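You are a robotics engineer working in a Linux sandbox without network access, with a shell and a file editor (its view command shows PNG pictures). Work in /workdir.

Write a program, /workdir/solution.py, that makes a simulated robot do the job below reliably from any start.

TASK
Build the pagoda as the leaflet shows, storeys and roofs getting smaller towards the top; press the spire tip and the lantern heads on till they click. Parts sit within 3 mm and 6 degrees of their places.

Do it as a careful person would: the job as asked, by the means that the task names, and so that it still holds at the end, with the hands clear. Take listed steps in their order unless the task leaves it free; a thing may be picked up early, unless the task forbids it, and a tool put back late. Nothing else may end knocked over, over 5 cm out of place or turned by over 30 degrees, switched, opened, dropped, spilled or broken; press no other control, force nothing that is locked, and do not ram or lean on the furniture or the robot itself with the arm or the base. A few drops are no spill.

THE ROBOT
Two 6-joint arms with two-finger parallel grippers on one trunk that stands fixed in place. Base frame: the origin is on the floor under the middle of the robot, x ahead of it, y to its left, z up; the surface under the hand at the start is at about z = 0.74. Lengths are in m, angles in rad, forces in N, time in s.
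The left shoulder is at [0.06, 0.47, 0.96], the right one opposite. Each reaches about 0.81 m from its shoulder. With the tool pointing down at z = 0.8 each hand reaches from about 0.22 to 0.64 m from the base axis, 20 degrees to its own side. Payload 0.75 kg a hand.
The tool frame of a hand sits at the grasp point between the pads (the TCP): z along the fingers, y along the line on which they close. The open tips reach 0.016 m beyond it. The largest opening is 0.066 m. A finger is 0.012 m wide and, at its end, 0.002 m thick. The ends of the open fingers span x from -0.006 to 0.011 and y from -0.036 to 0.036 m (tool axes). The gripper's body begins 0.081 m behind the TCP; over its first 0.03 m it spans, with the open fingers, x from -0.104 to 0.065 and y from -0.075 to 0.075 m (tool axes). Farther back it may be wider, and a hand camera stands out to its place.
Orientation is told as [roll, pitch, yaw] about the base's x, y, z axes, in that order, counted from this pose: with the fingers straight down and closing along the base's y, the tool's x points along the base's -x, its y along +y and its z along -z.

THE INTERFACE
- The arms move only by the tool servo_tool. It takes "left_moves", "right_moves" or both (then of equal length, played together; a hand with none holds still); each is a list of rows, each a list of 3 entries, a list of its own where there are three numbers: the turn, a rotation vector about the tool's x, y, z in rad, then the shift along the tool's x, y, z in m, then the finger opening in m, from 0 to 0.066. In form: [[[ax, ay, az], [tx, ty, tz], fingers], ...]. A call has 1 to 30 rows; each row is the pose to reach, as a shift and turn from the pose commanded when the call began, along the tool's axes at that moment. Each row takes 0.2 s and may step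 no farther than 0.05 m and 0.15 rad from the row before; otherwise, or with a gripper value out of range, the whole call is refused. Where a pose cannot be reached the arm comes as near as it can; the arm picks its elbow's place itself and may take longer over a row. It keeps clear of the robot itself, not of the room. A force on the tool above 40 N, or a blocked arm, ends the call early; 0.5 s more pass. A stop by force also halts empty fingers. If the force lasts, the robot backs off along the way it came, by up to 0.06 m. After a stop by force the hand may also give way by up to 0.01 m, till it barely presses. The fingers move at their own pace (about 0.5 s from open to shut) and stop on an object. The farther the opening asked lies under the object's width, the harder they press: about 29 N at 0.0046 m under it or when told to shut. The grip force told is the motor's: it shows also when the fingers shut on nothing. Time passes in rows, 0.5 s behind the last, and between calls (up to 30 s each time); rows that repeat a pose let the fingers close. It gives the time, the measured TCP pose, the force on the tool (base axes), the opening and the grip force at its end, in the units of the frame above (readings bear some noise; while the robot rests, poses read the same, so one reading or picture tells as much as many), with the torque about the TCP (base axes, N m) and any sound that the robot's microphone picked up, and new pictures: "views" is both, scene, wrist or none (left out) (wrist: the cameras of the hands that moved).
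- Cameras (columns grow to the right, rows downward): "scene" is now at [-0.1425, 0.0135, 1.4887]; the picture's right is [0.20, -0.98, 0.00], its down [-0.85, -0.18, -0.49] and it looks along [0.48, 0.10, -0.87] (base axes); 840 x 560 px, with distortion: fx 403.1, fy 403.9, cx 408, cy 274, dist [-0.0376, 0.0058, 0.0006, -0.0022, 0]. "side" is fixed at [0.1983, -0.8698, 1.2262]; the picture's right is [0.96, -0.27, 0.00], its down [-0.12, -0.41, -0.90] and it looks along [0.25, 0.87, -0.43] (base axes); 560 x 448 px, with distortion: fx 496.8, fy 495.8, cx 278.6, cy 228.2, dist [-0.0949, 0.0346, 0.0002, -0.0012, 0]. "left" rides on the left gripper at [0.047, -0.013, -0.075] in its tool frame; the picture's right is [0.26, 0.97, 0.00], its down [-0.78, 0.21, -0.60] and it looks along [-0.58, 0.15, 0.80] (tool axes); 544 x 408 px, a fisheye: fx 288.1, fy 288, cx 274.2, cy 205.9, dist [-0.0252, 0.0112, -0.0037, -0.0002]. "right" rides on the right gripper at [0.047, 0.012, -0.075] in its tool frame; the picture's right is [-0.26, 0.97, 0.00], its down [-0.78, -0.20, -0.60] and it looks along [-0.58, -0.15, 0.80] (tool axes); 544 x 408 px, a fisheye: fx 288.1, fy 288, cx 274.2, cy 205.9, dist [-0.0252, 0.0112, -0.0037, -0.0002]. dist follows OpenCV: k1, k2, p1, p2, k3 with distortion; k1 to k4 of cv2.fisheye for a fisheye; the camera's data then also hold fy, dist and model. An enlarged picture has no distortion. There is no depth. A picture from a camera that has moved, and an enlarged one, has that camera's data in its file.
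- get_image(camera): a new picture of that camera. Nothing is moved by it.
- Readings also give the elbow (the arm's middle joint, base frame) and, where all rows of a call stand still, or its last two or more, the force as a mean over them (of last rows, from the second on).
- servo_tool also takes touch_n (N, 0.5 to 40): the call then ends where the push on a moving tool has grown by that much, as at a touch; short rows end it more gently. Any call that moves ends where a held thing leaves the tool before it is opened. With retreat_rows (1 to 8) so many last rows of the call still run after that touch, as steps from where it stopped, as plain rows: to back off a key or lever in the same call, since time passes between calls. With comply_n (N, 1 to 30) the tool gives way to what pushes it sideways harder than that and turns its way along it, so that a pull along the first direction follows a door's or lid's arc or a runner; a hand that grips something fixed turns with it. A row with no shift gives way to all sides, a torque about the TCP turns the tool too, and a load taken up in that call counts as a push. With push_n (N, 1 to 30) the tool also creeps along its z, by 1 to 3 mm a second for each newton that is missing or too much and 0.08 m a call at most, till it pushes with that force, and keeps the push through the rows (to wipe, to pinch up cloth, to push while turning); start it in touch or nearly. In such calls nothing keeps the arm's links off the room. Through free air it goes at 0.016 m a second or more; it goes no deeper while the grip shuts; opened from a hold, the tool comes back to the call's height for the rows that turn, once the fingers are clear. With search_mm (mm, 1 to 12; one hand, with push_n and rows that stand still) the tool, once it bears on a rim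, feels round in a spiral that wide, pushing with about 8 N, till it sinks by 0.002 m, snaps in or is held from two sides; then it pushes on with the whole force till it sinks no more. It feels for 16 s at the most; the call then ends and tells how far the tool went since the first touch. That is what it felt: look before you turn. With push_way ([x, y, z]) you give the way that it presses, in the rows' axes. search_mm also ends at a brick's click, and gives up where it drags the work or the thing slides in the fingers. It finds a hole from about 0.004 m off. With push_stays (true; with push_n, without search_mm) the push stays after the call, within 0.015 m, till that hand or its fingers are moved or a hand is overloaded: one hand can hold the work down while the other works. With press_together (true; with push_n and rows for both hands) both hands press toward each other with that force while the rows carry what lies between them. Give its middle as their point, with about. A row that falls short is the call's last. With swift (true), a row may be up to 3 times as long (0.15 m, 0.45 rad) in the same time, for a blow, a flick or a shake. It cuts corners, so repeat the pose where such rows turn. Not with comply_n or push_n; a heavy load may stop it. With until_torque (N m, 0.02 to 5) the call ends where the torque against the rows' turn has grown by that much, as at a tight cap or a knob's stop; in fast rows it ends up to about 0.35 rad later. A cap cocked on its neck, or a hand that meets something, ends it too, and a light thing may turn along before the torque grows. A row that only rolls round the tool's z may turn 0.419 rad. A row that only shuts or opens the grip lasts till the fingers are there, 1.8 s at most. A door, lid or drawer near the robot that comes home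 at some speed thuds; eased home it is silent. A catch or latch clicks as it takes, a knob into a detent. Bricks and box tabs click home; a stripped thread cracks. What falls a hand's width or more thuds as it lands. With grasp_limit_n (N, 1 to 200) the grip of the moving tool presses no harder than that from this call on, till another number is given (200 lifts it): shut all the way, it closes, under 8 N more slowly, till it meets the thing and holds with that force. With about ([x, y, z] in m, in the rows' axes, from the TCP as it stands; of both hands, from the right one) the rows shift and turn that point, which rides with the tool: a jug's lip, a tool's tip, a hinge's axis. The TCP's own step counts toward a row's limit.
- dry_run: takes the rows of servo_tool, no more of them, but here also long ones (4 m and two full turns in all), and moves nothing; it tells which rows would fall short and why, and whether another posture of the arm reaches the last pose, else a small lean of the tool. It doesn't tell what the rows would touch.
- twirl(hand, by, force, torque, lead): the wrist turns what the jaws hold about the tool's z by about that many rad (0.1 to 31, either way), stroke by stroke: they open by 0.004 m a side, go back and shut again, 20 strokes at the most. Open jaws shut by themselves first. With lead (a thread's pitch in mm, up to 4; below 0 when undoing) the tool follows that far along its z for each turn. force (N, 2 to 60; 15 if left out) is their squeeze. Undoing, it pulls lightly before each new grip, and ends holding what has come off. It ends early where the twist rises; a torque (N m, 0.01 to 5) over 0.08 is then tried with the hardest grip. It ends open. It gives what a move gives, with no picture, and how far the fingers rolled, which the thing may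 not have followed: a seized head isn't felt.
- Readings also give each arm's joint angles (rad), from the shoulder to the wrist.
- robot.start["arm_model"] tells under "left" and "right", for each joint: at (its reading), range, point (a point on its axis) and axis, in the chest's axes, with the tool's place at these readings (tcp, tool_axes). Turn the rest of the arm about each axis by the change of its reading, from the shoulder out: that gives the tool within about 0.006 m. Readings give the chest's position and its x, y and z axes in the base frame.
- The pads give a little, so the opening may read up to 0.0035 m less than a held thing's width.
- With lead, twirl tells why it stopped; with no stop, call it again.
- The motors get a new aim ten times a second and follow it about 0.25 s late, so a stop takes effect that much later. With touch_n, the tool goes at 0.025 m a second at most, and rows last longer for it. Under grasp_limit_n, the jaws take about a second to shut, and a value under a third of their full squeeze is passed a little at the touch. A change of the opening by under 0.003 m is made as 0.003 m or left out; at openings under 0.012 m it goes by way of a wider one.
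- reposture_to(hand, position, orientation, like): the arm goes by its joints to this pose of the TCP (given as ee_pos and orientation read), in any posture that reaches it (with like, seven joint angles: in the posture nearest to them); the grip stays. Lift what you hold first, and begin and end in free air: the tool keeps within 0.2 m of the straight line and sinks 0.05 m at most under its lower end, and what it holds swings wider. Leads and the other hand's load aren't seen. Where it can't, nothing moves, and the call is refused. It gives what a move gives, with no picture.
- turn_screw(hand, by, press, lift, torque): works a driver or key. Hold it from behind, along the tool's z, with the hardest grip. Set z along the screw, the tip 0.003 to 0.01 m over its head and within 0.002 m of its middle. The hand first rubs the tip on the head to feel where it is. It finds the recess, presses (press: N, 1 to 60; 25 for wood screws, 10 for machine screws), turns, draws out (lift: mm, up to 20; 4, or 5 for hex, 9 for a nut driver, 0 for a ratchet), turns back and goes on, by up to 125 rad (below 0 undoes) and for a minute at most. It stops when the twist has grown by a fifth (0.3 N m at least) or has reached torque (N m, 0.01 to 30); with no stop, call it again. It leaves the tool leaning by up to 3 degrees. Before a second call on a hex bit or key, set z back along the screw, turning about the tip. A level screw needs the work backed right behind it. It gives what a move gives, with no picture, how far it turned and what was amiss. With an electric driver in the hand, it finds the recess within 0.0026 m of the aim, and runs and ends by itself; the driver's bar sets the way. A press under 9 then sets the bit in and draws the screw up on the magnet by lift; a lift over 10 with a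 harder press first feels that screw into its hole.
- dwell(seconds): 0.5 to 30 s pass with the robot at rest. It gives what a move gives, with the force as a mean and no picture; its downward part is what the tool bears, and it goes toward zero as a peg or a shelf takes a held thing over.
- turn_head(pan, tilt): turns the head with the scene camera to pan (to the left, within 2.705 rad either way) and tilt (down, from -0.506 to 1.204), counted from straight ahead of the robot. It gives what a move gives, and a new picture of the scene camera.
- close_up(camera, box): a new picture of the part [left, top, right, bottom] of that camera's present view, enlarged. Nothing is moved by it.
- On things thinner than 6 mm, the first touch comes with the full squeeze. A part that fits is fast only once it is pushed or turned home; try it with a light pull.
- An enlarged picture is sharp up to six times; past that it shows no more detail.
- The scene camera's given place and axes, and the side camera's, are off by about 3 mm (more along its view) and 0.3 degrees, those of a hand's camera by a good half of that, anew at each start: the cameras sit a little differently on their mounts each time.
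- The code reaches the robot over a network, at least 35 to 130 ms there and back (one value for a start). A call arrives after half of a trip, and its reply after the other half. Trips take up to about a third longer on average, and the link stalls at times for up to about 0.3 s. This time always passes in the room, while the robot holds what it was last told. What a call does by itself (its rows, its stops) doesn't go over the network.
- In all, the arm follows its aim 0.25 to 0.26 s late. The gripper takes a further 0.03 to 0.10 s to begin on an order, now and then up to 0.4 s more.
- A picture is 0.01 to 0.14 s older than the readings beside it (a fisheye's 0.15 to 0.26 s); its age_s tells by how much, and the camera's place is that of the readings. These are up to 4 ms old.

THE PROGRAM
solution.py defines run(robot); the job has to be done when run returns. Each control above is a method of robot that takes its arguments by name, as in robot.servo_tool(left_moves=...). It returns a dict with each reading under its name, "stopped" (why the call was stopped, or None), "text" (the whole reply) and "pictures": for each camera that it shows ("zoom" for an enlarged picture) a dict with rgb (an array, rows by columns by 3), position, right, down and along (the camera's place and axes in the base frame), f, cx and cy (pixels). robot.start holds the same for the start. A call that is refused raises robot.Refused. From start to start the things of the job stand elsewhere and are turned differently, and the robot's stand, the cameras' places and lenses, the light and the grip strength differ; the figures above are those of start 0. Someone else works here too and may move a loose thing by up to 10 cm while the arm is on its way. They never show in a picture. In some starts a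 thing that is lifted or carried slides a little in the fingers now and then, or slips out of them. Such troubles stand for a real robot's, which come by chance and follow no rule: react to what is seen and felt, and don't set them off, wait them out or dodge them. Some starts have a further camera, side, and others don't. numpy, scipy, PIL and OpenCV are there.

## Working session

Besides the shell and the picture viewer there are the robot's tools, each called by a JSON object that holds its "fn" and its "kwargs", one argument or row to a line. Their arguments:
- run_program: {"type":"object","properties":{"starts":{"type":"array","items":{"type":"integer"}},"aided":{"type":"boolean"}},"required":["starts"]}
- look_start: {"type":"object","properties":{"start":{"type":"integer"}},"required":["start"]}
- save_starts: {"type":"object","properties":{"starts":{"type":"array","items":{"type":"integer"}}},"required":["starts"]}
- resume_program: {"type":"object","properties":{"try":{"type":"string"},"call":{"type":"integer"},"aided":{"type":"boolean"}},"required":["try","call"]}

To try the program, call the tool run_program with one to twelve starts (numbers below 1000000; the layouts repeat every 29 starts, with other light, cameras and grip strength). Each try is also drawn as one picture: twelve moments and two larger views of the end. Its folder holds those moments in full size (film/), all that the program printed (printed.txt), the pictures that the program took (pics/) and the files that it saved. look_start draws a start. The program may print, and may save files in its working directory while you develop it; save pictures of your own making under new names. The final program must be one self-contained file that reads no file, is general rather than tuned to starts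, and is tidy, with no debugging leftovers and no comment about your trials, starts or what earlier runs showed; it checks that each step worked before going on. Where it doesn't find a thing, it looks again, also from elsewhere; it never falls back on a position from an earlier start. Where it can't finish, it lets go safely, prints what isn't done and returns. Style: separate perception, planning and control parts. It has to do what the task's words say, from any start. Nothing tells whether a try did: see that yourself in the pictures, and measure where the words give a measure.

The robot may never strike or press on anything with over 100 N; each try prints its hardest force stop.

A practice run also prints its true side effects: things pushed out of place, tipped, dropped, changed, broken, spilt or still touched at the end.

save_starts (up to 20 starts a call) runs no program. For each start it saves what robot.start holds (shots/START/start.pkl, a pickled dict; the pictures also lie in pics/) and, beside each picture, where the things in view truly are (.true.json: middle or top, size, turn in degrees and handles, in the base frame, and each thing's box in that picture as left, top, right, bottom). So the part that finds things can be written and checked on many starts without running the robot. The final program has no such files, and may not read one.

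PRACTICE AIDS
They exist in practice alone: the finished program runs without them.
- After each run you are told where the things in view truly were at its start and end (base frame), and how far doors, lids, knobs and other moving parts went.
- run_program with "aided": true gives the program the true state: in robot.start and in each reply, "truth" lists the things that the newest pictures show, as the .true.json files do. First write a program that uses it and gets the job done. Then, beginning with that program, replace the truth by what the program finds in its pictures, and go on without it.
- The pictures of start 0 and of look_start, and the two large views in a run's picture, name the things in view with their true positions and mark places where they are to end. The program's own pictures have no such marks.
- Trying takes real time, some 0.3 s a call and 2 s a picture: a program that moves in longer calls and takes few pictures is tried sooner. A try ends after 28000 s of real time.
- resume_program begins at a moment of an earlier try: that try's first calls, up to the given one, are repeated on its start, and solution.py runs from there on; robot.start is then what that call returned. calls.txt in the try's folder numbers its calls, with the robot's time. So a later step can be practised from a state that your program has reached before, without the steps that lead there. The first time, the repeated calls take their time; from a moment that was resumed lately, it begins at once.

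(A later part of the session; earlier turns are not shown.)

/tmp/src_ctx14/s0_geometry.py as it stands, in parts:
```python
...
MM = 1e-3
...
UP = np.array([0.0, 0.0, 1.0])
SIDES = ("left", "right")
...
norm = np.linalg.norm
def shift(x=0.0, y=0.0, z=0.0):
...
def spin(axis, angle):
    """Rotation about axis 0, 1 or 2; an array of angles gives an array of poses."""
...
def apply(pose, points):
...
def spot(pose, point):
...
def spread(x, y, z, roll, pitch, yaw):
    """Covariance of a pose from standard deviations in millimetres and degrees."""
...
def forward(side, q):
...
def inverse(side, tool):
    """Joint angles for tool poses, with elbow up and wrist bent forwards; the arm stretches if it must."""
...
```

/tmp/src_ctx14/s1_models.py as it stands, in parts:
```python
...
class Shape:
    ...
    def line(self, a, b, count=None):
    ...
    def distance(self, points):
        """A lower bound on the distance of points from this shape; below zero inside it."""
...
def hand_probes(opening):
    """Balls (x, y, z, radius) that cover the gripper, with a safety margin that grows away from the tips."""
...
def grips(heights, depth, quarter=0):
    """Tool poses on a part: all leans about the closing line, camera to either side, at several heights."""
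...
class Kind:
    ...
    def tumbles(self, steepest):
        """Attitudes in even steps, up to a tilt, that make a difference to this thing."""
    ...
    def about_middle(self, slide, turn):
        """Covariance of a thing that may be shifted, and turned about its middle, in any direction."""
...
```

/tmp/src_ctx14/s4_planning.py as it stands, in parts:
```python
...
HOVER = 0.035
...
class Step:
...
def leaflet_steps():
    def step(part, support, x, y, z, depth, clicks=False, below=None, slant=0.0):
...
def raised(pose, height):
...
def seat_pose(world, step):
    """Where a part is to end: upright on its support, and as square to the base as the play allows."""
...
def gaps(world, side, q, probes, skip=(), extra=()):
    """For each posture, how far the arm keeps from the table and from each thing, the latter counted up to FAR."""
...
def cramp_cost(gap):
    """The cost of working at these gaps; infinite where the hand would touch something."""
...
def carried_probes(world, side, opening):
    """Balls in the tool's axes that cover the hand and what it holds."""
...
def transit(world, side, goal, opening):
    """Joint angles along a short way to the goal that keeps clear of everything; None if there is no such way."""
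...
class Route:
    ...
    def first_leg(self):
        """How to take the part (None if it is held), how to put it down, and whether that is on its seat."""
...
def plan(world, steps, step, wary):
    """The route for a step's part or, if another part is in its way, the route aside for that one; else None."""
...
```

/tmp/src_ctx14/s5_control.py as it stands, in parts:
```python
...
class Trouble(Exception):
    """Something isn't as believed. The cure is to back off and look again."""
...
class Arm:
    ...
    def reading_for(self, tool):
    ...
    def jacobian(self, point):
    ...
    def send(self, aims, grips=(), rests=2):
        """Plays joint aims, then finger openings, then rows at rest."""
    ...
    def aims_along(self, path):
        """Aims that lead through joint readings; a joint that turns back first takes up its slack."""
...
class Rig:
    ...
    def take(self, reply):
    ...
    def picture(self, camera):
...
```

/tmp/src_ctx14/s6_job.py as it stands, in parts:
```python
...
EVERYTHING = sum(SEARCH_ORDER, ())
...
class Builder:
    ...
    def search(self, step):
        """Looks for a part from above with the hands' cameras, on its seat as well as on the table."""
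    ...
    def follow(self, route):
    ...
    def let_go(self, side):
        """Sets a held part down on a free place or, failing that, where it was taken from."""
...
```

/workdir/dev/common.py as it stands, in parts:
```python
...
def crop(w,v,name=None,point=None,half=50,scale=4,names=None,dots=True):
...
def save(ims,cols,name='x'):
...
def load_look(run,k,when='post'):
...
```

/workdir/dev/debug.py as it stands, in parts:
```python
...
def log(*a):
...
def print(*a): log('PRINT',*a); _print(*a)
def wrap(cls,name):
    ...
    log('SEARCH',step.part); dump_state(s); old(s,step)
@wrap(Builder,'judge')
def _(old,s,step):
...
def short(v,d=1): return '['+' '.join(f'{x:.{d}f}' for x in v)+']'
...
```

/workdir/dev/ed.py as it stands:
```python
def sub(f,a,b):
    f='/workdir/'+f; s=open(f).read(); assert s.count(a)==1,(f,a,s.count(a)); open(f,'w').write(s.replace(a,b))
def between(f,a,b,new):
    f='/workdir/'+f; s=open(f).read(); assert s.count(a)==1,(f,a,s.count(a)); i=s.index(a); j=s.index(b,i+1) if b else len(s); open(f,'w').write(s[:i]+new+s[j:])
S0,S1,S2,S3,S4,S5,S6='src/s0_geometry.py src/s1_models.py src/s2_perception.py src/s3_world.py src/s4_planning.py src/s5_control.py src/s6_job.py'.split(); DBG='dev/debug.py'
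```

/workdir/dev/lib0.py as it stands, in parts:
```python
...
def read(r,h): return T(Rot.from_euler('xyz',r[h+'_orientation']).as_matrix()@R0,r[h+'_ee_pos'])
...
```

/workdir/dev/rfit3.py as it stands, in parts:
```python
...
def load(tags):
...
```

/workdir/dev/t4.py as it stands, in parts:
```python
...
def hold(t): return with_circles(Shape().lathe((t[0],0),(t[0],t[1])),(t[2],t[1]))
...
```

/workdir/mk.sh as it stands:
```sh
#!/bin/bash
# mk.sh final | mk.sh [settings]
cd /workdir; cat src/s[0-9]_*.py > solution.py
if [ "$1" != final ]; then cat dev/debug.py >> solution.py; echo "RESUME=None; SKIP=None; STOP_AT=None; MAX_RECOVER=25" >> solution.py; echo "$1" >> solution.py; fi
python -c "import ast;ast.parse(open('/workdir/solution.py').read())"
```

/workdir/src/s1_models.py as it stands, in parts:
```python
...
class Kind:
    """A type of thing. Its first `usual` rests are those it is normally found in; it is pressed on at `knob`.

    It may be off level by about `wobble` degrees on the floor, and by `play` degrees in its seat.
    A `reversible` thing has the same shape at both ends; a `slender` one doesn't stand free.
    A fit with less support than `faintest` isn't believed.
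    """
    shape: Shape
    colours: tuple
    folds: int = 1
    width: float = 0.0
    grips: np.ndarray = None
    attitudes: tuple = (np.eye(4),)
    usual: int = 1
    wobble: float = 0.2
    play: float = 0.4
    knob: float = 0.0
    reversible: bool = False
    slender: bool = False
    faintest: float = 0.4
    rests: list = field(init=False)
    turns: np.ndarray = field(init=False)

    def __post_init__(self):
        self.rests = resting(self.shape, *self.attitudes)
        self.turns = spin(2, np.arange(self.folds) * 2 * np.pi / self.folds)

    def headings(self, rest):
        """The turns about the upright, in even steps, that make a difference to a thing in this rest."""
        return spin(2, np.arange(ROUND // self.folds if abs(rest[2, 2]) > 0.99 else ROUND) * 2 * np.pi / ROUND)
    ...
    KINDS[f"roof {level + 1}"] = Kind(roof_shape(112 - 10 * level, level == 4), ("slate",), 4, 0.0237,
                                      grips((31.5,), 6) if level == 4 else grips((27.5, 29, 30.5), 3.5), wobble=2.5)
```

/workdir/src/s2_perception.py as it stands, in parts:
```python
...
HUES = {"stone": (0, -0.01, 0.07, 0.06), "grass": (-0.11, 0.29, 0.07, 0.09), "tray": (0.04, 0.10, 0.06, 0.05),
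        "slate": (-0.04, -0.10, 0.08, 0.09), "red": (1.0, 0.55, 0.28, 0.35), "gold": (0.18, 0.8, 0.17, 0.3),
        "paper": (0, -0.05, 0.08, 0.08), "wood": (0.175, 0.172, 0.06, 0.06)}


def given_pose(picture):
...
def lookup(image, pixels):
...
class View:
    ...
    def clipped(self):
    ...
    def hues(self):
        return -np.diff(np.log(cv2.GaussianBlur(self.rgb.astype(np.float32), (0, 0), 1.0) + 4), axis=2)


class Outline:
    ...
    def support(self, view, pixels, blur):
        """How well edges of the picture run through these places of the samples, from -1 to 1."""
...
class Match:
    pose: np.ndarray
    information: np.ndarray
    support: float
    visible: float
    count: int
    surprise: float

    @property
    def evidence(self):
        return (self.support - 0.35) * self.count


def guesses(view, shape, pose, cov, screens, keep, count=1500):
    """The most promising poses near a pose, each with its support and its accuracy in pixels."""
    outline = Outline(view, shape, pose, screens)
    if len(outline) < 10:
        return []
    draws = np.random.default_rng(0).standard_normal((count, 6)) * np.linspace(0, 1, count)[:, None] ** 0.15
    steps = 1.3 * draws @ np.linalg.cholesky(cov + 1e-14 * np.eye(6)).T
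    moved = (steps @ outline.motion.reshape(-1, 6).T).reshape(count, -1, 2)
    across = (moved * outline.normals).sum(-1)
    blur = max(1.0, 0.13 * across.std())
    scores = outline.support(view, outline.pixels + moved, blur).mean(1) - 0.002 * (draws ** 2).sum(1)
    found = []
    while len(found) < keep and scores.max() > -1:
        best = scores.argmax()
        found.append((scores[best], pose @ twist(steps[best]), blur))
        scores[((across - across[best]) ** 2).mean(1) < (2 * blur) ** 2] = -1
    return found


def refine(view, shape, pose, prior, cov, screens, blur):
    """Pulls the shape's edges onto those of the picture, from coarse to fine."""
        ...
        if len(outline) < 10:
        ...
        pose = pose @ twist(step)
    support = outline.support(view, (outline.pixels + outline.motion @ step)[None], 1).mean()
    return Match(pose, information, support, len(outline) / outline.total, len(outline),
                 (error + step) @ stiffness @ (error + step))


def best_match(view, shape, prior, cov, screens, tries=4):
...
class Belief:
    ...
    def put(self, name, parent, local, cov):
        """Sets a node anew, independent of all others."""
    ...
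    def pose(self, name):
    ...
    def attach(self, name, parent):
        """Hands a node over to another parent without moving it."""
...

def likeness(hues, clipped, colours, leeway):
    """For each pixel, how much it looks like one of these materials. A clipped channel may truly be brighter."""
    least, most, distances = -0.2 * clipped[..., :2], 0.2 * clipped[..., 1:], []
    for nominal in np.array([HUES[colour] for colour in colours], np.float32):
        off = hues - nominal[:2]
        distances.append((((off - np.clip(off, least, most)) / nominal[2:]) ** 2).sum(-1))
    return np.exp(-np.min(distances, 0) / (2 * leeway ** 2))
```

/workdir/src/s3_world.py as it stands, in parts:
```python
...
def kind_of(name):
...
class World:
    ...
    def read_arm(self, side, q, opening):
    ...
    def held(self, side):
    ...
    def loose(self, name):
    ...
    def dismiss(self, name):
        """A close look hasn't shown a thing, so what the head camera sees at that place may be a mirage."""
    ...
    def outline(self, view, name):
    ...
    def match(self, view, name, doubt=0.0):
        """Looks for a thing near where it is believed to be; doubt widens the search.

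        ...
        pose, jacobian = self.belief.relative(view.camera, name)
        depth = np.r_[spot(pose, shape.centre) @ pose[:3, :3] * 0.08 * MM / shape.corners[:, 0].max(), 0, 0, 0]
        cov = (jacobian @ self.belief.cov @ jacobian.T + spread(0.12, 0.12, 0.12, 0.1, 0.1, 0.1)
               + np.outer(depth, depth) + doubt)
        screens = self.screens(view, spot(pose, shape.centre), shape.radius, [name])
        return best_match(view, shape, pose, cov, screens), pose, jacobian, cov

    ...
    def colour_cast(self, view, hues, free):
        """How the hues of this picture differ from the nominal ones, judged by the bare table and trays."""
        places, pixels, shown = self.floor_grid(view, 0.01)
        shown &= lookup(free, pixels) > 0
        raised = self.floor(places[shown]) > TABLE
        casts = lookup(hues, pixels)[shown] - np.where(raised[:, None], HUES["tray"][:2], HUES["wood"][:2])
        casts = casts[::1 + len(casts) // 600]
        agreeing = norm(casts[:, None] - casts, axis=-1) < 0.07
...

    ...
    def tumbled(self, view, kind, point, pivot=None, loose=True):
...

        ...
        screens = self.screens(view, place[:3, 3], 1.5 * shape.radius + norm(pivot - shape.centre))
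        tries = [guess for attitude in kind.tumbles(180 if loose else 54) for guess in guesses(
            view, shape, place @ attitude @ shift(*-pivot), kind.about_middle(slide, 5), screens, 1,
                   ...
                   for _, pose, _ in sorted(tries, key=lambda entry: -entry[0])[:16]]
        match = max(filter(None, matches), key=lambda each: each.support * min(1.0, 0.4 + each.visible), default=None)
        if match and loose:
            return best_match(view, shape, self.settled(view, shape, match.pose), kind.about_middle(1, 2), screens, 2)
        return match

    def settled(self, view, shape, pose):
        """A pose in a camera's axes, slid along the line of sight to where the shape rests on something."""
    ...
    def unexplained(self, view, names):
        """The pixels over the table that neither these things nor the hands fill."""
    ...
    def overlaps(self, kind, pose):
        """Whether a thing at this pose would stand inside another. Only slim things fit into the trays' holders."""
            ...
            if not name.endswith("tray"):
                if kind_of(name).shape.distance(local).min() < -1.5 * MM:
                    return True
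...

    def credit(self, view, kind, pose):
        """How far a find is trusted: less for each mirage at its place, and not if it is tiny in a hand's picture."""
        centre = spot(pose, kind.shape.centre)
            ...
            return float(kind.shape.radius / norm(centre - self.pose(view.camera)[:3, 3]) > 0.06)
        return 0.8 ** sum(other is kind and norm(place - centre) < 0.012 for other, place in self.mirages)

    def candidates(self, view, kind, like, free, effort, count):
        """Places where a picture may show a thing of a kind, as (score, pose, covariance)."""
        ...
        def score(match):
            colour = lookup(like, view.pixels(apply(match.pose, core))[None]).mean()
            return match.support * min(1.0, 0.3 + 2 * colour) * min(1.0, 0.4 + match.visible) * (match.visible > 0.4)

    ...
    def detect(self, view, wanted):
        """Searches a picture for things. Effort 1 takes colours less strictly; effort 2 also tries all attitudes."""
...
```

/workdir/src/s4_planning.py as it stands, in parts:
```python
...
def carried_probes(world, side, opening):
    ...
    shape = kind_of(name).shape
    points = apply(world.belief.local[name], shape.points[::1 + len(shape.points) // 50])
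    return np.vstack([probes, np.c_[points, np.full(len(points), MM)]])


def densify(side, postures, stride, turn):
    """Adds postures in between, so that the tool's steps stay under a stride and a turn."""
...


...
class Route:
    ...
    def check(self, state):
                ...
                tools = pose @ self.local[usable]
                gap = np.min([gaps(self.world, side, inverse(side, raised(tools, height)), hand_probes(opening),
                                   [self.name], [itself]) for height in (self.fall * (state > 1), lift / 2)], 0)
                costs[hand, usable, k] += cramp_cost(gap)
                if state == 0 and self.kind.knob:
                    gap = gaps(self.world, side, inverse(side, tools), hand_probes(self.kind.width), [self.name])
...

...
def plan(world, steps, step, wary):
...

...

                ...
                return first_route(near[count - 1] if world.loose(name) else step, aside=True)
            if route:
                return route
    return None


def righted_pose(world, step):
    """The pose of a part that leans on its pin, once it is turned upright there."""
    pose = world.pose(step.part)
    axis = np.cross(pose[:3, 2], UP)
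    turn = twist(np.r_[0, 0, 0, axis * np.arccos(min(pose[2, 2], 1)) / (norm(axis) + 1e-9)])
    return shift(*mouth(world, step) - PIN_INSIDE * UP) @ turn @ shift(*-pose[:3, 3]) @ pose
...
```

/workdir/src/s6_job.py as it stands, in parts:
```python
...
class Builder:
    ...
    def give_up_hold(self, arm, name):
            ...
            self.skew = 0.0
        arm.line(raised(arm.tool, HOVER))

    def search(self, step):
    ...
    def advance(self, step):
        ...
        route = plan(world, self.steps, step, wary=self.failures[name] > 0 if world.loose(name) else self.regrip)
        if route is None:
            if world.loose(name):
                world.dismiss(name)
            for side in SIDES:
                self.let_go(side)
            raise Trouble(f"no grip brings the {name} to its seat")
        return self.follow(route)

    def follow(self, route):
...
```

View /workdir/pics/x.png

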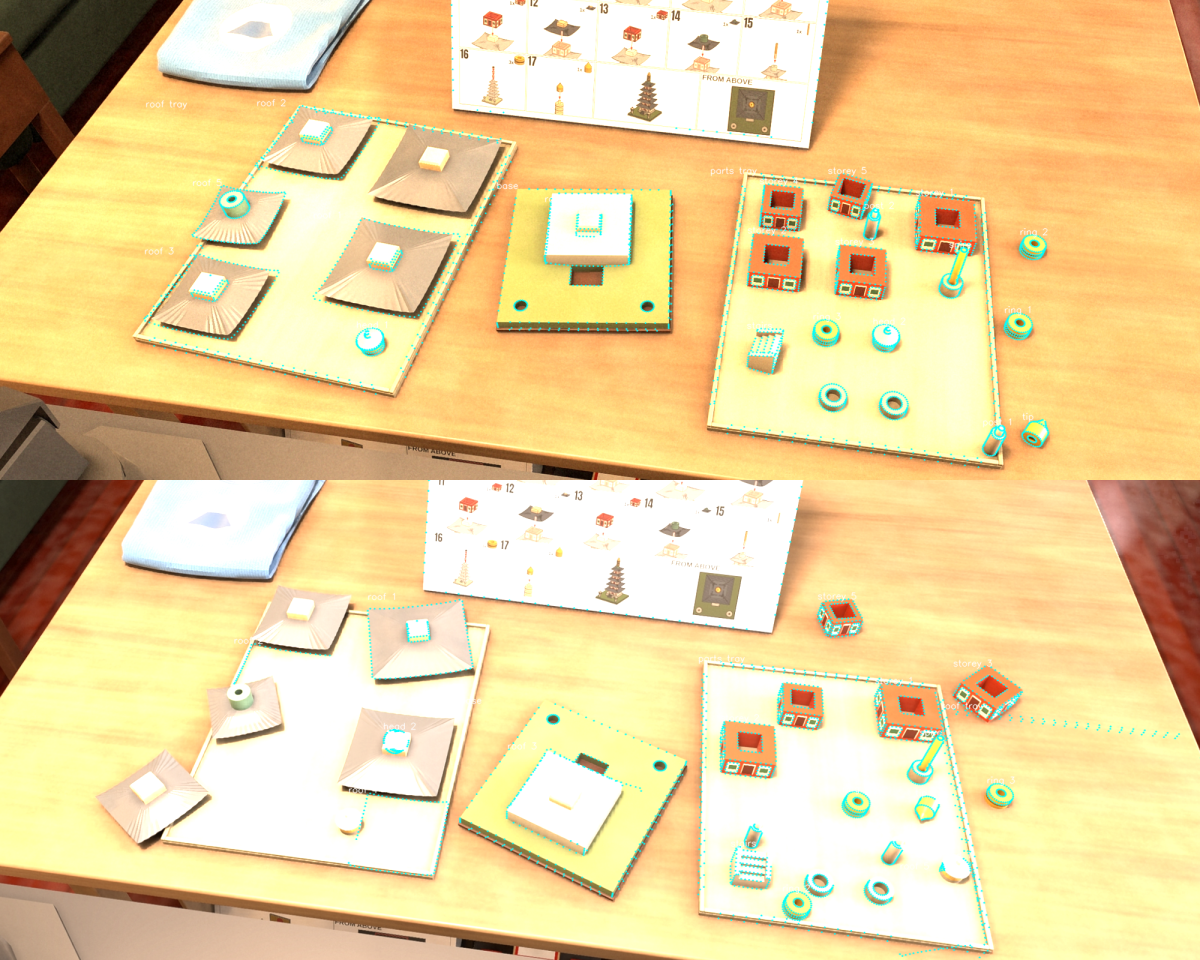

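```bash
cd /workdir && cat src/s5_control.py; sed -n 1,119p src/s0_geometry.py | grep -n "^def \|^[A-Z_, ]* = "
```

```text
# ======================================================================================================
# Control
# ======================================================================================================

# How far each joint stays behind its aim after turning forwards, and backwards; refined while the arm works.
USUAL_LAG = np.array([[-5, 7, 4, -3, -3, -4], [5, 35, 14, 3, 2, 4]]) * 1e-3
STICKING = np.array([1.5, 1.0, 2.0, 3.0, 2.5, 4.0]) * 1e-3
RUN_UPS = np.array(list(itertools.product((-1, 1), repeat=6))) * np.array([8, 12, 10, 16, 18, 16]) * 1e-3
JOINT_STIFFNESS = np.array([70.0, 265.0, 227.0, 45.0, 65.0, 20.0])
STEERING = np.array([0.05, 0.15, 0.15, 1.0, 1.0, 0.0])  # small corrections are left to the wrist, which sticks least
# Forces: a touch, one that sets a part square, the most that a grip holds against, the most that is used.
TOUCH, SQUARING, SLIPPING, HARDEST = 5.5, 14.0, 12.5, 33.0


class Trouble(Exception):
    """Something isn't as believed. The cure is to back off and look again."""


def read_pose(reply, side):
    pose = shift(*reply[f"{side}_ee_pos"])
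    pose[:3, :3] = Rotation.from_euler("xyz", reply[f"{side}_orientation"]).as_matrix()
    return pose @ TOOL_DOWN


class Arm:
    """Moves one arm. Its joints stick, so each is aimed beyond its goal by the lag it has in that direction."""

    def __init__(self, rig, side):
        self.rig, self.side, self.world = rig, side, rig.world
        self.aim, self.grip = self.reading, 0.066
        self.lags, self.backwards = USUAL_LAG.copy(), np.zeros(6, int)

    @property
    def reading(self):
        return self.world.belief.readings[self.side]

    @property
    def tool(self):
        return self.world.pose(f"{self.side} hand")

    @property
    def force(self):
        """How hard the tool presses down; about 2 N of it are the joints' friction."""
        return self.rig.forces[self.side][2]

    @property
    def lag(self):
        return self.lags[self.backwards, range(6)]

    def reading_for(self, tool):
        belief = self.world.belief
        return inverse(self.side, tool @ invert(belief.local[f"{self.side} hand"])) - belief.offsets[self.side]

    def jacobian(self, point):
        return arm_jacobian(self.side, self.reading + self.world.belief.offsets[self.side], spot(self.tool, point))

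    def error(self, goal, point):
        """The way from the tool to a goal, for a point on the tool, in the base's axes."""
        return np.r_[spot(goal, point) - spot(self.tool, point), untwist(goal @ invert(self.tool))[3:]]

    def send(self, aims, grips=(), rests=2):
        """Plays joint aims, then finger openings, then rows at rest."""
        aims = list(densify(self.side, [self.aim, *aims], 0.035, 0.12)[1:])
        rows = [(aim, self.grip) for aim in aims] + [((aims or [self.aim])[-1], grip) for grip in grips]
        rows += rows[-1:] * rests
        for first in range(0, len(rows), 24):
            chunk, origin = rows[first:first + 24], invert(forward(self.side, self.aim))
            steps = [untwist(origin @ forward(self.side, aim)).tolist() for aim, _ in chunk]
            moves = [[step[3:], step[:3], float(grip)] for step, (_, grip) in zip(steps, chunk)]
            reply = self.rig.call("servo_tool", views="none", **{f"{self.side}_moves": moves})
            self.aim, self.grip = chunk[-1]
            self.heed(reply)

    def set_aim(self, aim):
        """A short move by the joints, which is more exact than rows are."""
        pose = forward(self.side, aim) @ TOOL_DOWN
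        reply = self.rig.call("reposture_to", hand=self.side, position=pose[:3, 3].tolist(),
                              orientation=Rotation.from_matrix(pose[:3, :3]).as_euler("xyz").tolist(),
                              like=self.rig.joint_angles[self.side])
        self.aim = aim
        self.heed(reply)

    def heed(self, reply):
        """A stop is trouble, unless it only tells that empty fingers have come off something they pressed on."""
        reason = reply["stopped"] or "out of reach" * ("out of reach" in reply["text"])
        if reason:
            self.aim = self.reading
            if self.world.held(self.side) or "left the tool" not in reason:
                raise Trouble(f"the {self.side} arm was stopped: {reason}")

    def aims_along(self, path):
        """Aims that lead through joint readings; a joint that turns back first takes up its slack."""
        aims, before, moved = [], self.reading, np.zeros(6, bool)
        for goal in path:
            moving = abs(goal - before) > STICKING
            self.backwards = np.where(moving, goal < before, self.backwards)
            if not aims:
                aims.append(self.aim + 0.8 * moving * (before - self.lag - self.aim))
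            before, moved = np.where(moving, goal, before), moved | moving
            aims.append(np.where(moved, before - self.lag, self.aim))
        return aims

    def travel(self, goal):
        """Goes to joint angles by a way that is clear."""
        way = transit(self.world, self.side, goal, self.grip)
        if way is None:
            raise Trouble(f"the {self.side} arm has no clear way")
        self.send(self.aims_along(self.reading_for(forward(self.side, densify(self.side, way, 0.03, 0.1)[1:]))))

    def line(self, *goals, stride=0.008):
        """Goes in straight lines."""
        poses = [self.tool]
        for goal in goals:
            start = poses[-1]
            way = untwist(invert(start) @ goal)
            count = int(max(norm(way[:3]) / stride, norm(way[3:]) / 0.05)) + 1
            poses += [start @ twist(way * (k + 1) / count) for k in range(count)]
        self.send(self.aims_along(self.reading_for(np.array(poses[1:]))))

    def fingers(self, *openings):
        self.send([], openings, rests=1)

    def step(self, goal, learning=0.0):
        """A short move to joint readings; in free air it can teach the lags."""
        moving = abs(goal - self.reading) > STICKING
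        self.set_aim(self.aims_along([goal])[-1])
        if learning and self.force > 2 * TOUCH:
            raise Trouble(f"the {self.side} hand has met something")
        self.lags[self.backwards, range(6)] += learning * moving * (self.reading - goal)
        self.lags = np.clip(self.lags, USUAL_LAG - 0.025, USUAL_LAG + 0.025)

    def approach(self, goal, point, onward, leeway):
        """Brings a point on the tool to its goal, ready to go on in the direction onward.

        Joints that slide come to rest more evenly than joints that are nudged, so each trial takes a run-up.
        The first stops short, as the lags aren't known yet. A tool that has overshot isn't drawn back.
        """
        target, short = (self.reading_for(shift(*-way * onward) @ goal) for way in (0, 0.003))
        astray = norm(RUN_UPS @ self.jacobian(point)[:3].T - 0.009 * onward, axis=1)
        run_up = RUN_UPS[np.argmin(astray + 1.3 * np.maximum(0, np.sign(RUN_UPS) * (short - target)).sum(1))]
        self.step(short - run_up, 0.5)
        self.step(short, 0.9)
        for trial in range(6):
            if trial or norm(np.cross(self.error(goal, point)[:3], onward)) > 1.5 * leeway[0]:
                self.step(target - run_up, 0.5)
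            self.step(target, 0.5)
            error = self.error(goal, point)
            if (abs(error) < leeway * (1 + 0.25 * trial)).all() or error[:3] @ onward < -0.002:
                break

    def bear_down(self, goal, point, force):
        """Adds this much downward force at a point on the tool, and steers that point over its goal."""
        reach, aside = self.jacobian(point)[:3], self.error(goal, point)[:3] * [1, 1, 0]
        steering = STEERING * (np.linalg.pinv(reach * STEERING) @ aside) * min(0.6, 2 * MM / norm(aside))
        self.set_aim(self.aim + steering - force * reach[2] / JOINT_STIFFNESS)

    def lower(self, goal, point, firm, stride=0.004):
        """Goes down to the goal in short steps, or until something bears a firm push. Tells how far above it ends."""
        height, stuck = -self.error(goal, point)[2], 0
        while height > 1.2 * MM and stuck < 7 and self.force < firm + (0 if stuck else 4):
            if self.force > TOUCH:
                self.bear_down(goal, point, 2.5)
            else:
                self.step(self.reading_for(raised(goal, max(height - stride, 0) - stuck * MM)))
            before, height = height, -self.error(goal, point)[2]
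            stuck = stuck + 1 if before - height < MM else 0
        return height

    def press(self, goal, point, most):
        """Pushes down towards the goal, harder and harder until it clicks, then on to set the part square.

        The push grows only while the point is over its goal. It ends if the point slips aside or sinks too deep.
        """
        held_firm, nearest = 0, np.inf
        for _ in range(40):
            error, clicked = self.error(goal, point), self.rig.task in self.rig.clicked
            aside, firm = norm(error[:2]), self.force > (SQUARING if clicked else most)
            held_firm, nearest = held_firm + firm, min(nearest, aside)
            if held_firm > 2 or aside > nearest + 0.005 or error[2] > 0.003 * clicked:
                break
            self.bear_down(goal, point, 0.0 if firm or aside > 1.2 * MM else 3.0)
        for _ in range(8):
            if self.force > 1.5 * TOUCH:
                self.bear_down(goal, point, -min(0.4 * self.force, 7.0))

    def relax(self):
        """Takes the load off the joints without moving."""
        self.set_aim(self.reading - self.lags.mean(0))


class Rig:
    """The robot, with the world as its readings and pictures tell it. A click counts for the part named by task."""

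    def __init__(self, robot):
        self.robot, start = robot, robot.start
        self.joint_angles, self.forces = {}, {}
        self.task, self.clicked, self.thudded = None, set(), False
        self.world = World({side: (read_pose(start, side), given_pose(start["pictures"][side])) for side in SIDES})
        self.take(start)
        self.arms = {side: Arm(self, side) for side in SIDES}
        self.views = {side: View(side, start["pictures"][side]) for side in SIDES}

    def take(self, reply):
        for side in SIDES:
            if f"{side}_ee_pos" in reply:
                self.world.read_arm(side, inverse(side, read_pose(reply, side)), reply[f"{side}_grip_width"])
                self.joint_angles[side] = list(reply[f"{side}_joint angles"])
                self.forces[side] = reply[f"{side}_ft_force"]
        heard = reply["text"].partition("heard:")[2].partition("\n")[0]
        if "click" in heard or "snap" in heard:
            self.clicked.add(self.task)
        self.thudded |= "thud" in heard
        return reply

    def call(self, control, **arguments):
        try:
            return self.take(getattr(self.robot, control)(**arguments))
        except self.robot.Refused as refusal:
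            raise Trouble(f"{control} was refused: {refusal}") from refusal

    def picture(self, camera):
        self.views[camera] = View(camera, self.call("get_image", camera=camera)["pictures"][camera])
        return self.views[camera]

    def close_up(self, camera, points, columns=1, rows=1):
        """An enlarged picture, in so many tiles, of the part of a camera's view that holds these points."""
        wide = self.views[camera]
        pixels = np.clip(wide.pixels(apply(invert(self.world.pose(camera)), points)), 0, wide.size)
        low, high, count = pixels.min(0), pixels.max(0), np.array([columns, rows])
        aspect = np.array([1.0, 2 / 3 if camera == "scene" else 1.0])
        size = np.minimum(aspect * max(100, (((high - low) / count + 12) / aspect).max()), wide.size)
        tiles = []
        for index in itertools.product(range(columns), range(rows)):
            corner = np.clip(low + (high - low) * (np.array(index) + 0.5) / count - size / 2, 0, wide.size - size)
            box = [int(value) for value in np.r_[corner, corner + size]]
            tiles.append(self.call("close_up", camera=camera, box=box)["pictures"]["zoom"])
        return View(camera, mosaic(tiles))


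20:MM = 1e-3
21:DEG = np.pi / 180
22:UP = np.array([0.0, 0.0, 1.0])
23:SIDES = ("left", "right")
24:SHOULDER = {"left": np.array([0.06, 0.47, 0.96]), "right": np.array([0.06, -0.47, 0.96])}
25:UPPER_ARM, FOREARM, HAND, CRANK = 0.30594, 0.3, 0.1997, 0.1974
26:JOINT_LOW = np.array([-3.05, -1.815, 0.035, -3.05, -1.83, -3.05])
27:JOINT_HIGH = np.array([3.05, 1.222, 3.107, 3.05, 2.2, 3.05])
28:TOOL_DOWN = np.diag([-1.0, 1.0, -1.0, 1.0])
32:def shift(x=0.0, y=0.0, z=0.0):
38:def spin(axis, angle):
47:def invert(pose):
51:def apply(pose, points):
55:def spot(pose, point):
59:def twist(step):
66:def untwist(pose):
70:def adjoint(pose):
78:def spread(x, y, z, roll, pitch, yaw):
83:def links(side, q):
94:def forward(side, q):
98:def inverse(side, tool):
112:def arm_jacobian(side, q, point=None):
```

```bash
cd /workdir && cat > /tmp/e.py <<'E'
exec(open('/workdir/dev/ed.py').read())
# merit
sub(S2,'''    surprise: float

    @property''','''    surprise: float
    crosswise: float

    @property
    def merit(self):
        """The support, less if much is hidden or if it all comes from edges that run one way."""
        return self.support * min(1.0, 0.4 + self.visible) * np.clip(self.crosswise / 0.05, 0, 1)

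    @property''')
sub(S2,'''    support = outline.support(view, (outline.pixels + outline.motion @ step)[None], 1).mean()
    return Match(pose, information, support, len(outline) / outline.total, len(outline),
                 (error + step) @ stiffness @ (error + step))''','''    support = outline.support(view, (outline.pixels + outline.motion @ step)[None], 1)
    crosswise = np.linalg.eigvalsh(support * outline.normals.T @ outline.normals)[0] / len(outline)
    return Match(pose, information, support.mean(), len(outline) / outline.total, len(outline),
                 (error + step) @ stiffness @ (error + step), crosswise)''')
sub(S3,'return match.support * min(1.0, 0.3 + 2 * colour) * min(1.0, 0.4 + match.visible) * (match.visible > 0.4)','return match.merit * min(1.0, 0.3 + 2 * colour) * (match.visible > 0.4)')
sub(S3,'''        match = max(filter(None, matches), key=lambda each: each.support * min(1.0, 0.4 + each.visible), default=None)
        if match and loose:
            return best_match(view, shape, self.settled(view, shape, match.pose), kind.about_middle(1, 2), screens, 2)
        return match
''','''        match = max(filter(None, matches), key=lambda each: each.merit, default=None)
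        if match and loose:
            cov = kind.about_middle(1, 2)
            sized = refine(view, shape, match.pose, match.pose, cov + in_depth(shape, match.pose, size / 2), screens, 2)
            return best_match(view, shape, self.settled(view, shape, (sized or match).pose), cov, screens, 2)
        return match
''')
sub(S3,'kind.tumbles(180 if loose else 54)','kind.tumbles(kind.steepest if loose else 54)')
sub(S3,'''        depth = np.r_[spot(pose, shape.centre) @ pose[:3, :3] * 0.08 * MM / shape.corners[:, 0].max(), 0, 0, 0]
        cov = (jacobian @ self.belief.cov @ jacobian.T + spread(0.12, 0.12, 0.12, 0.1, 0.1, 0.1)
               + np.outer(depth, depth) + doubt)
''','''        cov = (jacobian @ self.belief.cov @ jacobian.T + spread(0.12, 0.12, 0.12, 0.1, 0.1, 0.1) + doubt
               + in_depth(shape, pose, 0.08 * norm(pose[:3, 3]) / shape.corners[:, 0].max()))
''')
sub(S2,'''def guesses(''','''def in_depth(shape, pose, deviation):
    """Covariance of a shape that may be nearer or farther by so many millimetres."""
    ray = spot(pose, shape.centre) @ pose[:3, :3]
    slide = np.r_[ray / norm(ray) * deviation * MM, 0, 0, 0]
    return np.outer(slide, slide)


def guesses(''')
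sub(S1,'''    faintest: float = 0.4
''','''    faintest: float = 0.4
    steepest: float = 180.0
''')
sub(S1,'''    A fit with less support than `faintest` isn't believed.''','''    A fit with less support than `faintest` isn't believed, and none is tried at a tilt beyond `steepest`.''')
sub(S1,'''grips((27.5, 29, 30.5), 3.5), wobble=2.5)''','''grips((27.5, 29, 30.5), 3.5), wobble=2.5,
                                      steepest=54)''')
sub(S3,'''distance(local).min() < -1.5 * MM:''','''distance(local).min() < -(0.12 * kind.shape.radius if name == "base" else 1.5 * MM):''')
sub(S3,'''                if kind_of(name).shape.distance(local).min() < -(0.12 * kind.shape.radius if name == "base" else 1.5 * MM):''','''                if kind_of(name).shape.distance(local).min() < -(1.5 + 2.5 * kind.wobble * (name == "base")) * MM:''')
sub(S3,'''        return 0.8 ** sum(other is kind and norm(place - centre) < 0.012 for other, place in self.mirages)''','''        return np.prod([0.8 if norm(place - centre) < 0.012 else 0.92 for other, place in self.mirages if other is kind])''')
sub(S3,'''less for each mirage at its place, and not if it is tiny in a hand's picture."""''','''less for each mirage, most so at its place; not if tiny in a hand's picture."""''')
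sub(S3,'''        shown &= lookup(free, pixels) > 0
''','''        shown &= lookup(free, pixels) > 0
        if (unclipped := shown & ~lookup(view.clipped(), pixels).any(-1)).sum() > 0.15 * shown.sum():
            shown = unclipped
''')
# planning
sub(S4,'''    points = apply(world.belief.local[name], shape.points[::1 + len(shape.points) // 50])
''','''    points = shape.outline(np.array([1.0, 0, 0]))[0]
    points = apply(world.belief.local[name], points[::1 + len(points) // 60])
''')
sub(S4,'''def densify(''','''def way_out(world, side):
    """Tool poses that lift a part just taken, and on the way draw it out from under what overhangs it."""
    tool, probes = world.pose(f"{side} hand"), carried_probes(world, side, world.opening[side])

    def cost(corners):
        tools = np.array([shift(*place) @ tool for place in np.vstack(np.linspace(corners[:-1], corners[1:], 13))])
        gap = gaps(world, side, inverse(side, tools), probes, [world.held(side)])
        return np.nan_to_num((np.minimum(gap[0], 3 * MM) - gap).max(), nan=1) + 0.03 * norm(corners[-1][:2])

    ways = [[0 * UP, HOVER * UP]]
    if cost(ways[0]) > 2 * MM:
        for rise, far, turn in itertools.product((4, 12, 20), (10, 20, 35, 50), spin(2, np.arange(12) * np.pi / 6)):
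            aside = far * MM * turn[:3, 0]
            ways.append([0 * UP, rise * MM * UP, rise * MM * UP + aside, HOVER * UP + aside])
    return [shift(*corner) @ tool for corner in min(ways, key=cost)[1:]]


def densify(''')
sub(S4,'''                gap = np.min([gaps(self.world, side, inverse(side, raised(tools, height)), hand_probes(opening),
                                   [self.name], [itself]) for height in (self.fall * (state > 1), lift / 2)], 0)
                costs[hand, usable, k] += cramp_cost(gap)
''','''                low, high = (cramp_cost(gaps(self.world, side, inverse(side, raised(tools, z)), hand_probes(opening),
                                             [self.name], [itself])) for z in (self.fall * (state > 1), lift / 2))
                costs[hand, usable, k] += np.maximum(low, np.minimum(high, 12 if state == 1 else np.inf))
''')
sub(S6,'''            arm.line(raised(arm.tool, HOVER))
            if skew:''','''            way = way_out(world, arm.side)
            self.waiting[arm.side] = inverse(arm.side, way[-1])
            arm.line(*way)
            if skew:''')
sub(S6,'''        if route is None:
            if world.loose(name):
                world.dismiss(name)
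            for side in SIDES:
                self.let_go(side)
            raise Trouble(f"no grip brings the {name} to its seat")
        return self.follow(route)
''','''        if route:
            return self.follow(route)
        if world.loose(name):
            world.dismiss(name)
            self.failures[name] += 1
            return self.search(step)
        for side in SIDES:
            self.let_go(side)
        raise Trouble(f"no grip brings the {name} to its seat")
''')
E
python /tmp/e.py; awk 'length>120{print FILENAME": "FNR}' src/*; sed -n 98,111p src/s0_geometry.py
cat > /tmp/a.py <<'E'
exec(open('/workdir/dev/common.py').read())
ims=[]
for k in (82,83,85):
    w,v,d=load_look('037_start102',k,'post'); w.things.discard('roof 2')
    w.detect(v,['roof 2']); p=w.pose('roof 2'); print((spot(p,kind_of('roof 2').shape.centre)*1e3).round(),np.degrees(np.arccos(p[2,2])).round(),w.match(v,'roof 2')[0].support)
    ims.append(crop(w,v,'roof 2',half=135,scale=2))
steps=leaflet_steps(); step=[s for s in steps if s.part=='roof 2'][0]
r=plan(w,steps,step,True); take=r.first_leg()[0]; print(r.legs,r.cost,take.side,take.opening)
T=take.pose@take.grip; w.belief.offsets[take.side][:]=0; w.belief.local[take.side+' hand']=np.eye(4); w.read_arm(take.side,inverse(take.side,T),.0237); w.belief.attach('roof 2',take.side+' hand')
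t=time.time(); print([((x-T)[:3,3]*1e3).round() for x in way_out(w,take.side)],time.time()-t)
save(ims,3)
E
python /tmp/a.py
```

```text
src/s3_world.py: 434
def inverse(side, tool):
    """Joint angles for tool poses, with elbow up and wrist bent forwards; the arm stretches if it must."""
    wrist = tool[..., :3, 3] - HAND * tool[..., :3, 2] - SHOULDER[side]
    cosine = ((wrist ** 2).sum(-1) - UPPER_ARM ** 2 - FOREARM ** 2) / (2 * UPPER_ARM * FOREARM)
    bend = np.arccos(np.clip(cosine, -1, 1))
    waist = np.arctan2(wrist[..., 1], wrist[..., 0])
    lean = (np.arctan2(norm(wrist[..., :2], axis=-1), wrist[..., 2])
            - np.arctan2(FOREARM * np.sin(bend), UPPER_ARM + FOREARM * np.cos(bend)))
    rest = spin(1, -lean - bend) @ spin(2, -waist) @ tool
    return np.stack([waist, lean - CRANK, bend + CRANK, np.arctan2(rest[..., 1, 2], rest[..., 0, 2]),
                     np.arccos(np.clip(rest[..., 2, 2], -1, 1)),
                     np.arctan2(rest[..., 2, 1], -rest[..., 2, 0])], -1)


[479. 436. 759.] 8.0 0.880711
[479. 436. 759.] 8.0 0.8830895
[479. 436. 759.] 8.0 0.8847054
[(1, np.int64(0), np.int64(0), np.int64(59))] 3.8194824755191803 left 0.0477
[array([-0.,  0.,  4.]), array([-5.,  9.,  4.]), array([-5.,  9., 35.])] 0.6703634262084961
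```

```bash
cd /workdir && cat > /tmp/e.py <<'E'
exec(open('/workdir/dev/ed.py').read())
sub(S3,'''        return np.prod([0.8 if norm(place - centre) < 0.012 else 0.92 for other, place in self.mirages if other is kind])''','''        return np.prod([0.8 if norm(at - centre) < 0.012 else 0.92 for other, at in self.mirages if other is kind])''')
sub(DBG,'''@wrap(Builder,'judge')''','''_way_out=way_out
def way_out(w,side):
    r=_way_out(w,side)
    if len(r)>1: log('  WAY OUT',*[short((x-w.pose(side+' hand'))[:3,3]*1e3,0) for x in r])
    return r
@wrap(Builder,'judge')''')
E
python /tmp/e.py; cat > dev/inj2.py <<'E'
DROPPED=set(); RNG=[]
@wrap(Builder,'mount')
def _(old,s,step,hold):
    w=s.world; arm=s.arms[hold.side]
    if not RNG: RNG.append(np.random.default_rng(int(abs(w.pose('base')[0,3])*1e7)))
    if step.part not in DROPPED:
        DROPPED.add(step.part)
        if RNG[0].random()<DROP_P:
            goal=raised(seat_pose(w,step),step.depth+.02)@hold.grip
            way=transit(w,arm.side,inverse(arm.side,goal),arm.grip)
            if way is not None:
                path=densify(arm.side,way,.03,.1)[1:]; path=path[:1+int(RNG[0].random()*len(path))]
                arm.send(arm.aims_along(arm.reading_for(forward(arm.side,path))),[min(kind_of(step.part).width+.006,.066)]*3+[0]*3)
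                log('INJECT drop',step.part,short(w.pose(step.part)[:3,3]*1e3,0))
                raise Trouble('injected drop')
    old(s,step,hold)
E
export OMP_NUM_THREADS=1 OPENBLAS_NUM_THREADS=1; (python dev/t2.py 1 037_start87 034_start45 035_start74 037_start97 & python dev/t2.py '[1.7,1.6,1.4]' 035_start72; python dev/t2.py 1 035_start80 035_start60 036_start100; wait); ./mk.sh "DROP_P=0.45; MAX_RECOVER=45
$(cat dev/inj2.py)"
```

```text
037_start87 58 clip 0.45 missing [] {'post 2': (0.64, 0)}  
035_start72 90 clip 0.59 missing [] {} DIFF {'roof 2': 208, 'roof 3': 220, 'roof 4': 374, 'roof 1': 135}
034_start45 64 clip 0.00 missing [] {'tip': (0.53, 90)}  
035_start80 35 clip 0.01 missing [] {}  
035_start60 32 clip 0.00 missing [] {'roof tray': (0.65, 0)}  
036_start100 32 clip 0.00 missing [] {'tip': (0.67, 90)}  
035_start74 79 clip 0.00 missing [] {'tip': (0.6, 92)} DIFF {'tip': 38}
037_start97 32 clip 0.01 missing [] {'post 2': (0.68, 0)}  
```

```bash
cd /workdir && grep -h "PICK tip\|ENTER tip" runs/035_start74/log.txt | cut -c1-120; cat > /tmp/a.py <<'E'
exec(open('/workdir/dev/common.py').read())
R=pickle.load(open('/tmp/ref_035_start74.pkl','rb')); print(R['tip'])
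w,v,d=load_look('035_start74',1,'post'); w.things&={'base','leaflet'}
w.detect(v,[n for n in EVERYTHING if n!='tip'])
kind=kind_of('tip'); hues=v.hues(); ims=[crop(w,v,point=R['tip'],half=90,scale=3,dots=False)]
for effort in (0,1,2):
    free=w.unexplained(v,[n for n in w.things if not n.endswith('tray') and (n!='base' or effort<2)])
    like=likeness(hues-w.colour_cast(v,hues,free).astype(np.float32),v.clipped(),kind.colours,1.5 if effort else 1)*free
    f=sorted(w.candidates(v,kind,like,free,effort,9*(2 if effort else 1)),key=lambda e:-e[0])
    for s,p,c in f[:5]:
        print(effort,round(s,2),(spot(p,kind.shape.centre)*1e3).round(),np.degrees(np.arccos(p[2,2])).round(),w.overlaps(kind,p))
    for s,p,c in f[:(1,0,1)[effort]]:
        w.belief.put('tip',None,p,c); w.things.add('tip'); ims.append(crop(w,v,'tip',half=45,scale=6)); w.things.remove('tip')
w,v,d=load_look('035_start72',1,'post')
for g in (1,[1.7,1.6,1.4]):
    v.rgb=(v.rgb*np.array(g)).clip(0,255).astype(np.float32); hues=v.hues(); free=w.unexplained(v,['base','leaflet']); c=w.colour_cast(v,hues,free); print(c)
    like=likeness(hues-c.astype(np.float32),v.clipped(),('slate',),1)*free
    ims.append(cv2.resize((like[...,None].repeat(3,2)*255).astype(np.uint8),(540,int(540*like.shape[0]/like.shape[1]))))
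save(ims,3)
E
python /tmp/a.py
```

```text
[  13   188]   ENTER tip scene [488 -244 755] tilt 90 0.57
[ 168   549]   ENTER tip scene [459 -261 755] tilt 90 0.54
[1110  2573] PICK tip right [ 462. -257.  767.] lean14 o29 q[ 0.42  0.57  1.82  0.27  0.58 -0.9 ]
[ 0.488 -0.244  0.755]
0 0.56 [ 454. -261.  755.] 90.0 False
0 0.56 [ 454. -261.  755.] 90.0 False
0 0.55 [ 456. -262.  755.] 90.0 False
0 0.55 [ 454. -261.  755.] 90.0 False
0 0.51 [ 454. -262.  755.] 90.0 False
1 0.56 [ 374. -211.  758.] 0.0 True
1 0.52 [ 453. -261.  755.] 90.0 False
1 0.5 [ 454. -262.  755.] 90.0 False
1 0.5 [ 453. -261.  755.] 90.0 False
1 0.49 [ 379. -163.  754.] 126.0 True
2 0.56 [ 454. -261.  755.] 90.0 False
2 0.56 [ 454. -261.  755.] 90.0 False
2 0.51 [ 454. -262.  755.] 90.0 False
2 0.51 [ 454. -262.  755.] 90.0 False
2 0.51 [ 454. -261.  755.] 92.0 False
[0.142 0.221]
[0.09  0.348]
```

View /workdir/pics/x.png

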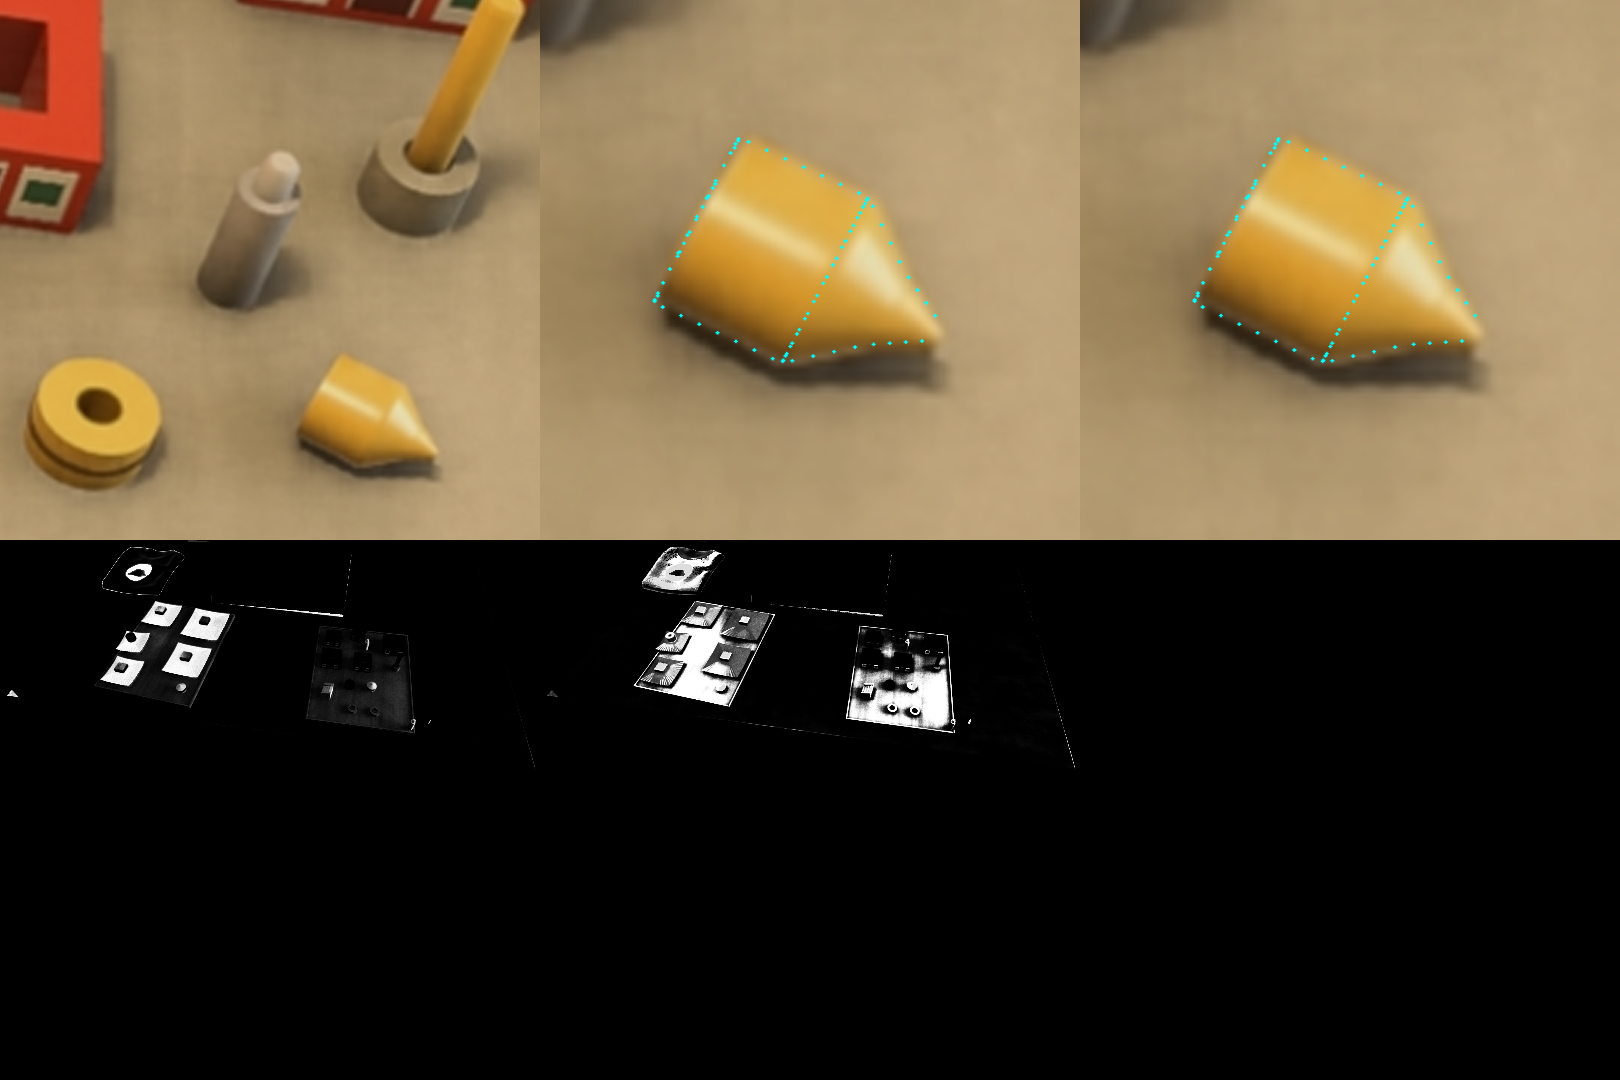

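```bash
cd /workdir && cat > /tmp/e.py <<'E'
exec(open('/workdir/dev/ed.py').read())
between(S2,'def likeness(','    return np.exp(-np.min(dist','''def likeness(hues, clipped, colours, leeway):
    """For each pixel, how much it looks like one of these materials. A clipped channel leaves the hues less sure."""
    slack = OVERSHOOT * (clipped[..., :2] + clipped[..., 1:])
    distances = [((np.maximum(abs(hues - nominal[:2]) - slack, 0) / nominal[2:]) ** 2).sum(-1)
                 for nominal in np.array([HUES[colour] for colour in colours], np.float32)]
''')
sub(S2,'''        return -np.diff(np.log(cv2.GaussianBlur(self.rgb.astype(np.float32), (0, 0), 1.0) + 4), axis=2)''','''        light = np.log(cv2.GaussianBlur(self.rgb.astype(np.float32), (0, 0), 1.0) + 4)
        return -np.diff(light + OVERSHOOT * self.clipped(), axis=2)''')
sub(S2,'''"wood": (0.175, 0.172, 0.06, 0.06)}
''','''"wood": (0.175, 0.172, 0.06, 0.06)}
OVERSHOOT = 0.1  # the share by which a clipped channel is taken to be brighter than it reads
''')
E
python /tmp/e.py; rm /tmp/ref_035_start74.pkl; export OMP_NUM_THREADS=1 OPENBLAS_NUM_THREADS=1; (python dev/t2.py 1 037_start87 034_start42 036_start108 ; python dev/t2.py 1.15 037_start87 & python dev/t2.py '[1.7,1.6,1.4]' 035_start72 034_start31; wait); ./mk.sh "DROP_P=0.45; MAX_RECOVER=45
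$(cat dev/inj2.py)"
```

```text
037_start87 62 clip 0.45 missing [] {'post 2': (0.64, 0)}  
034_start42 30 clip 0.05 missing [] {'post 2': (0.66, 0)}  
036_start108 29 clip 0.06 missing [] {}  
037_start87 63 clip 0.57 missing ['roof tray'] {'post 2': (0.68, 0)} DIFF {'head 2': 7}
035_start72 71 clip 0.59 missing [] {'roof 4': (0.58, 6), 'roof tray': (0.5, 0)} DIFF {'roof 2': 6, 'roof tray': 801, 'roof 1': 5, 'roof 3': 221, 'head 1': 7, 'roof 4': 223, 'roof 5': 5}
034_start31 52 clip 0.54 missing [] {}  
```

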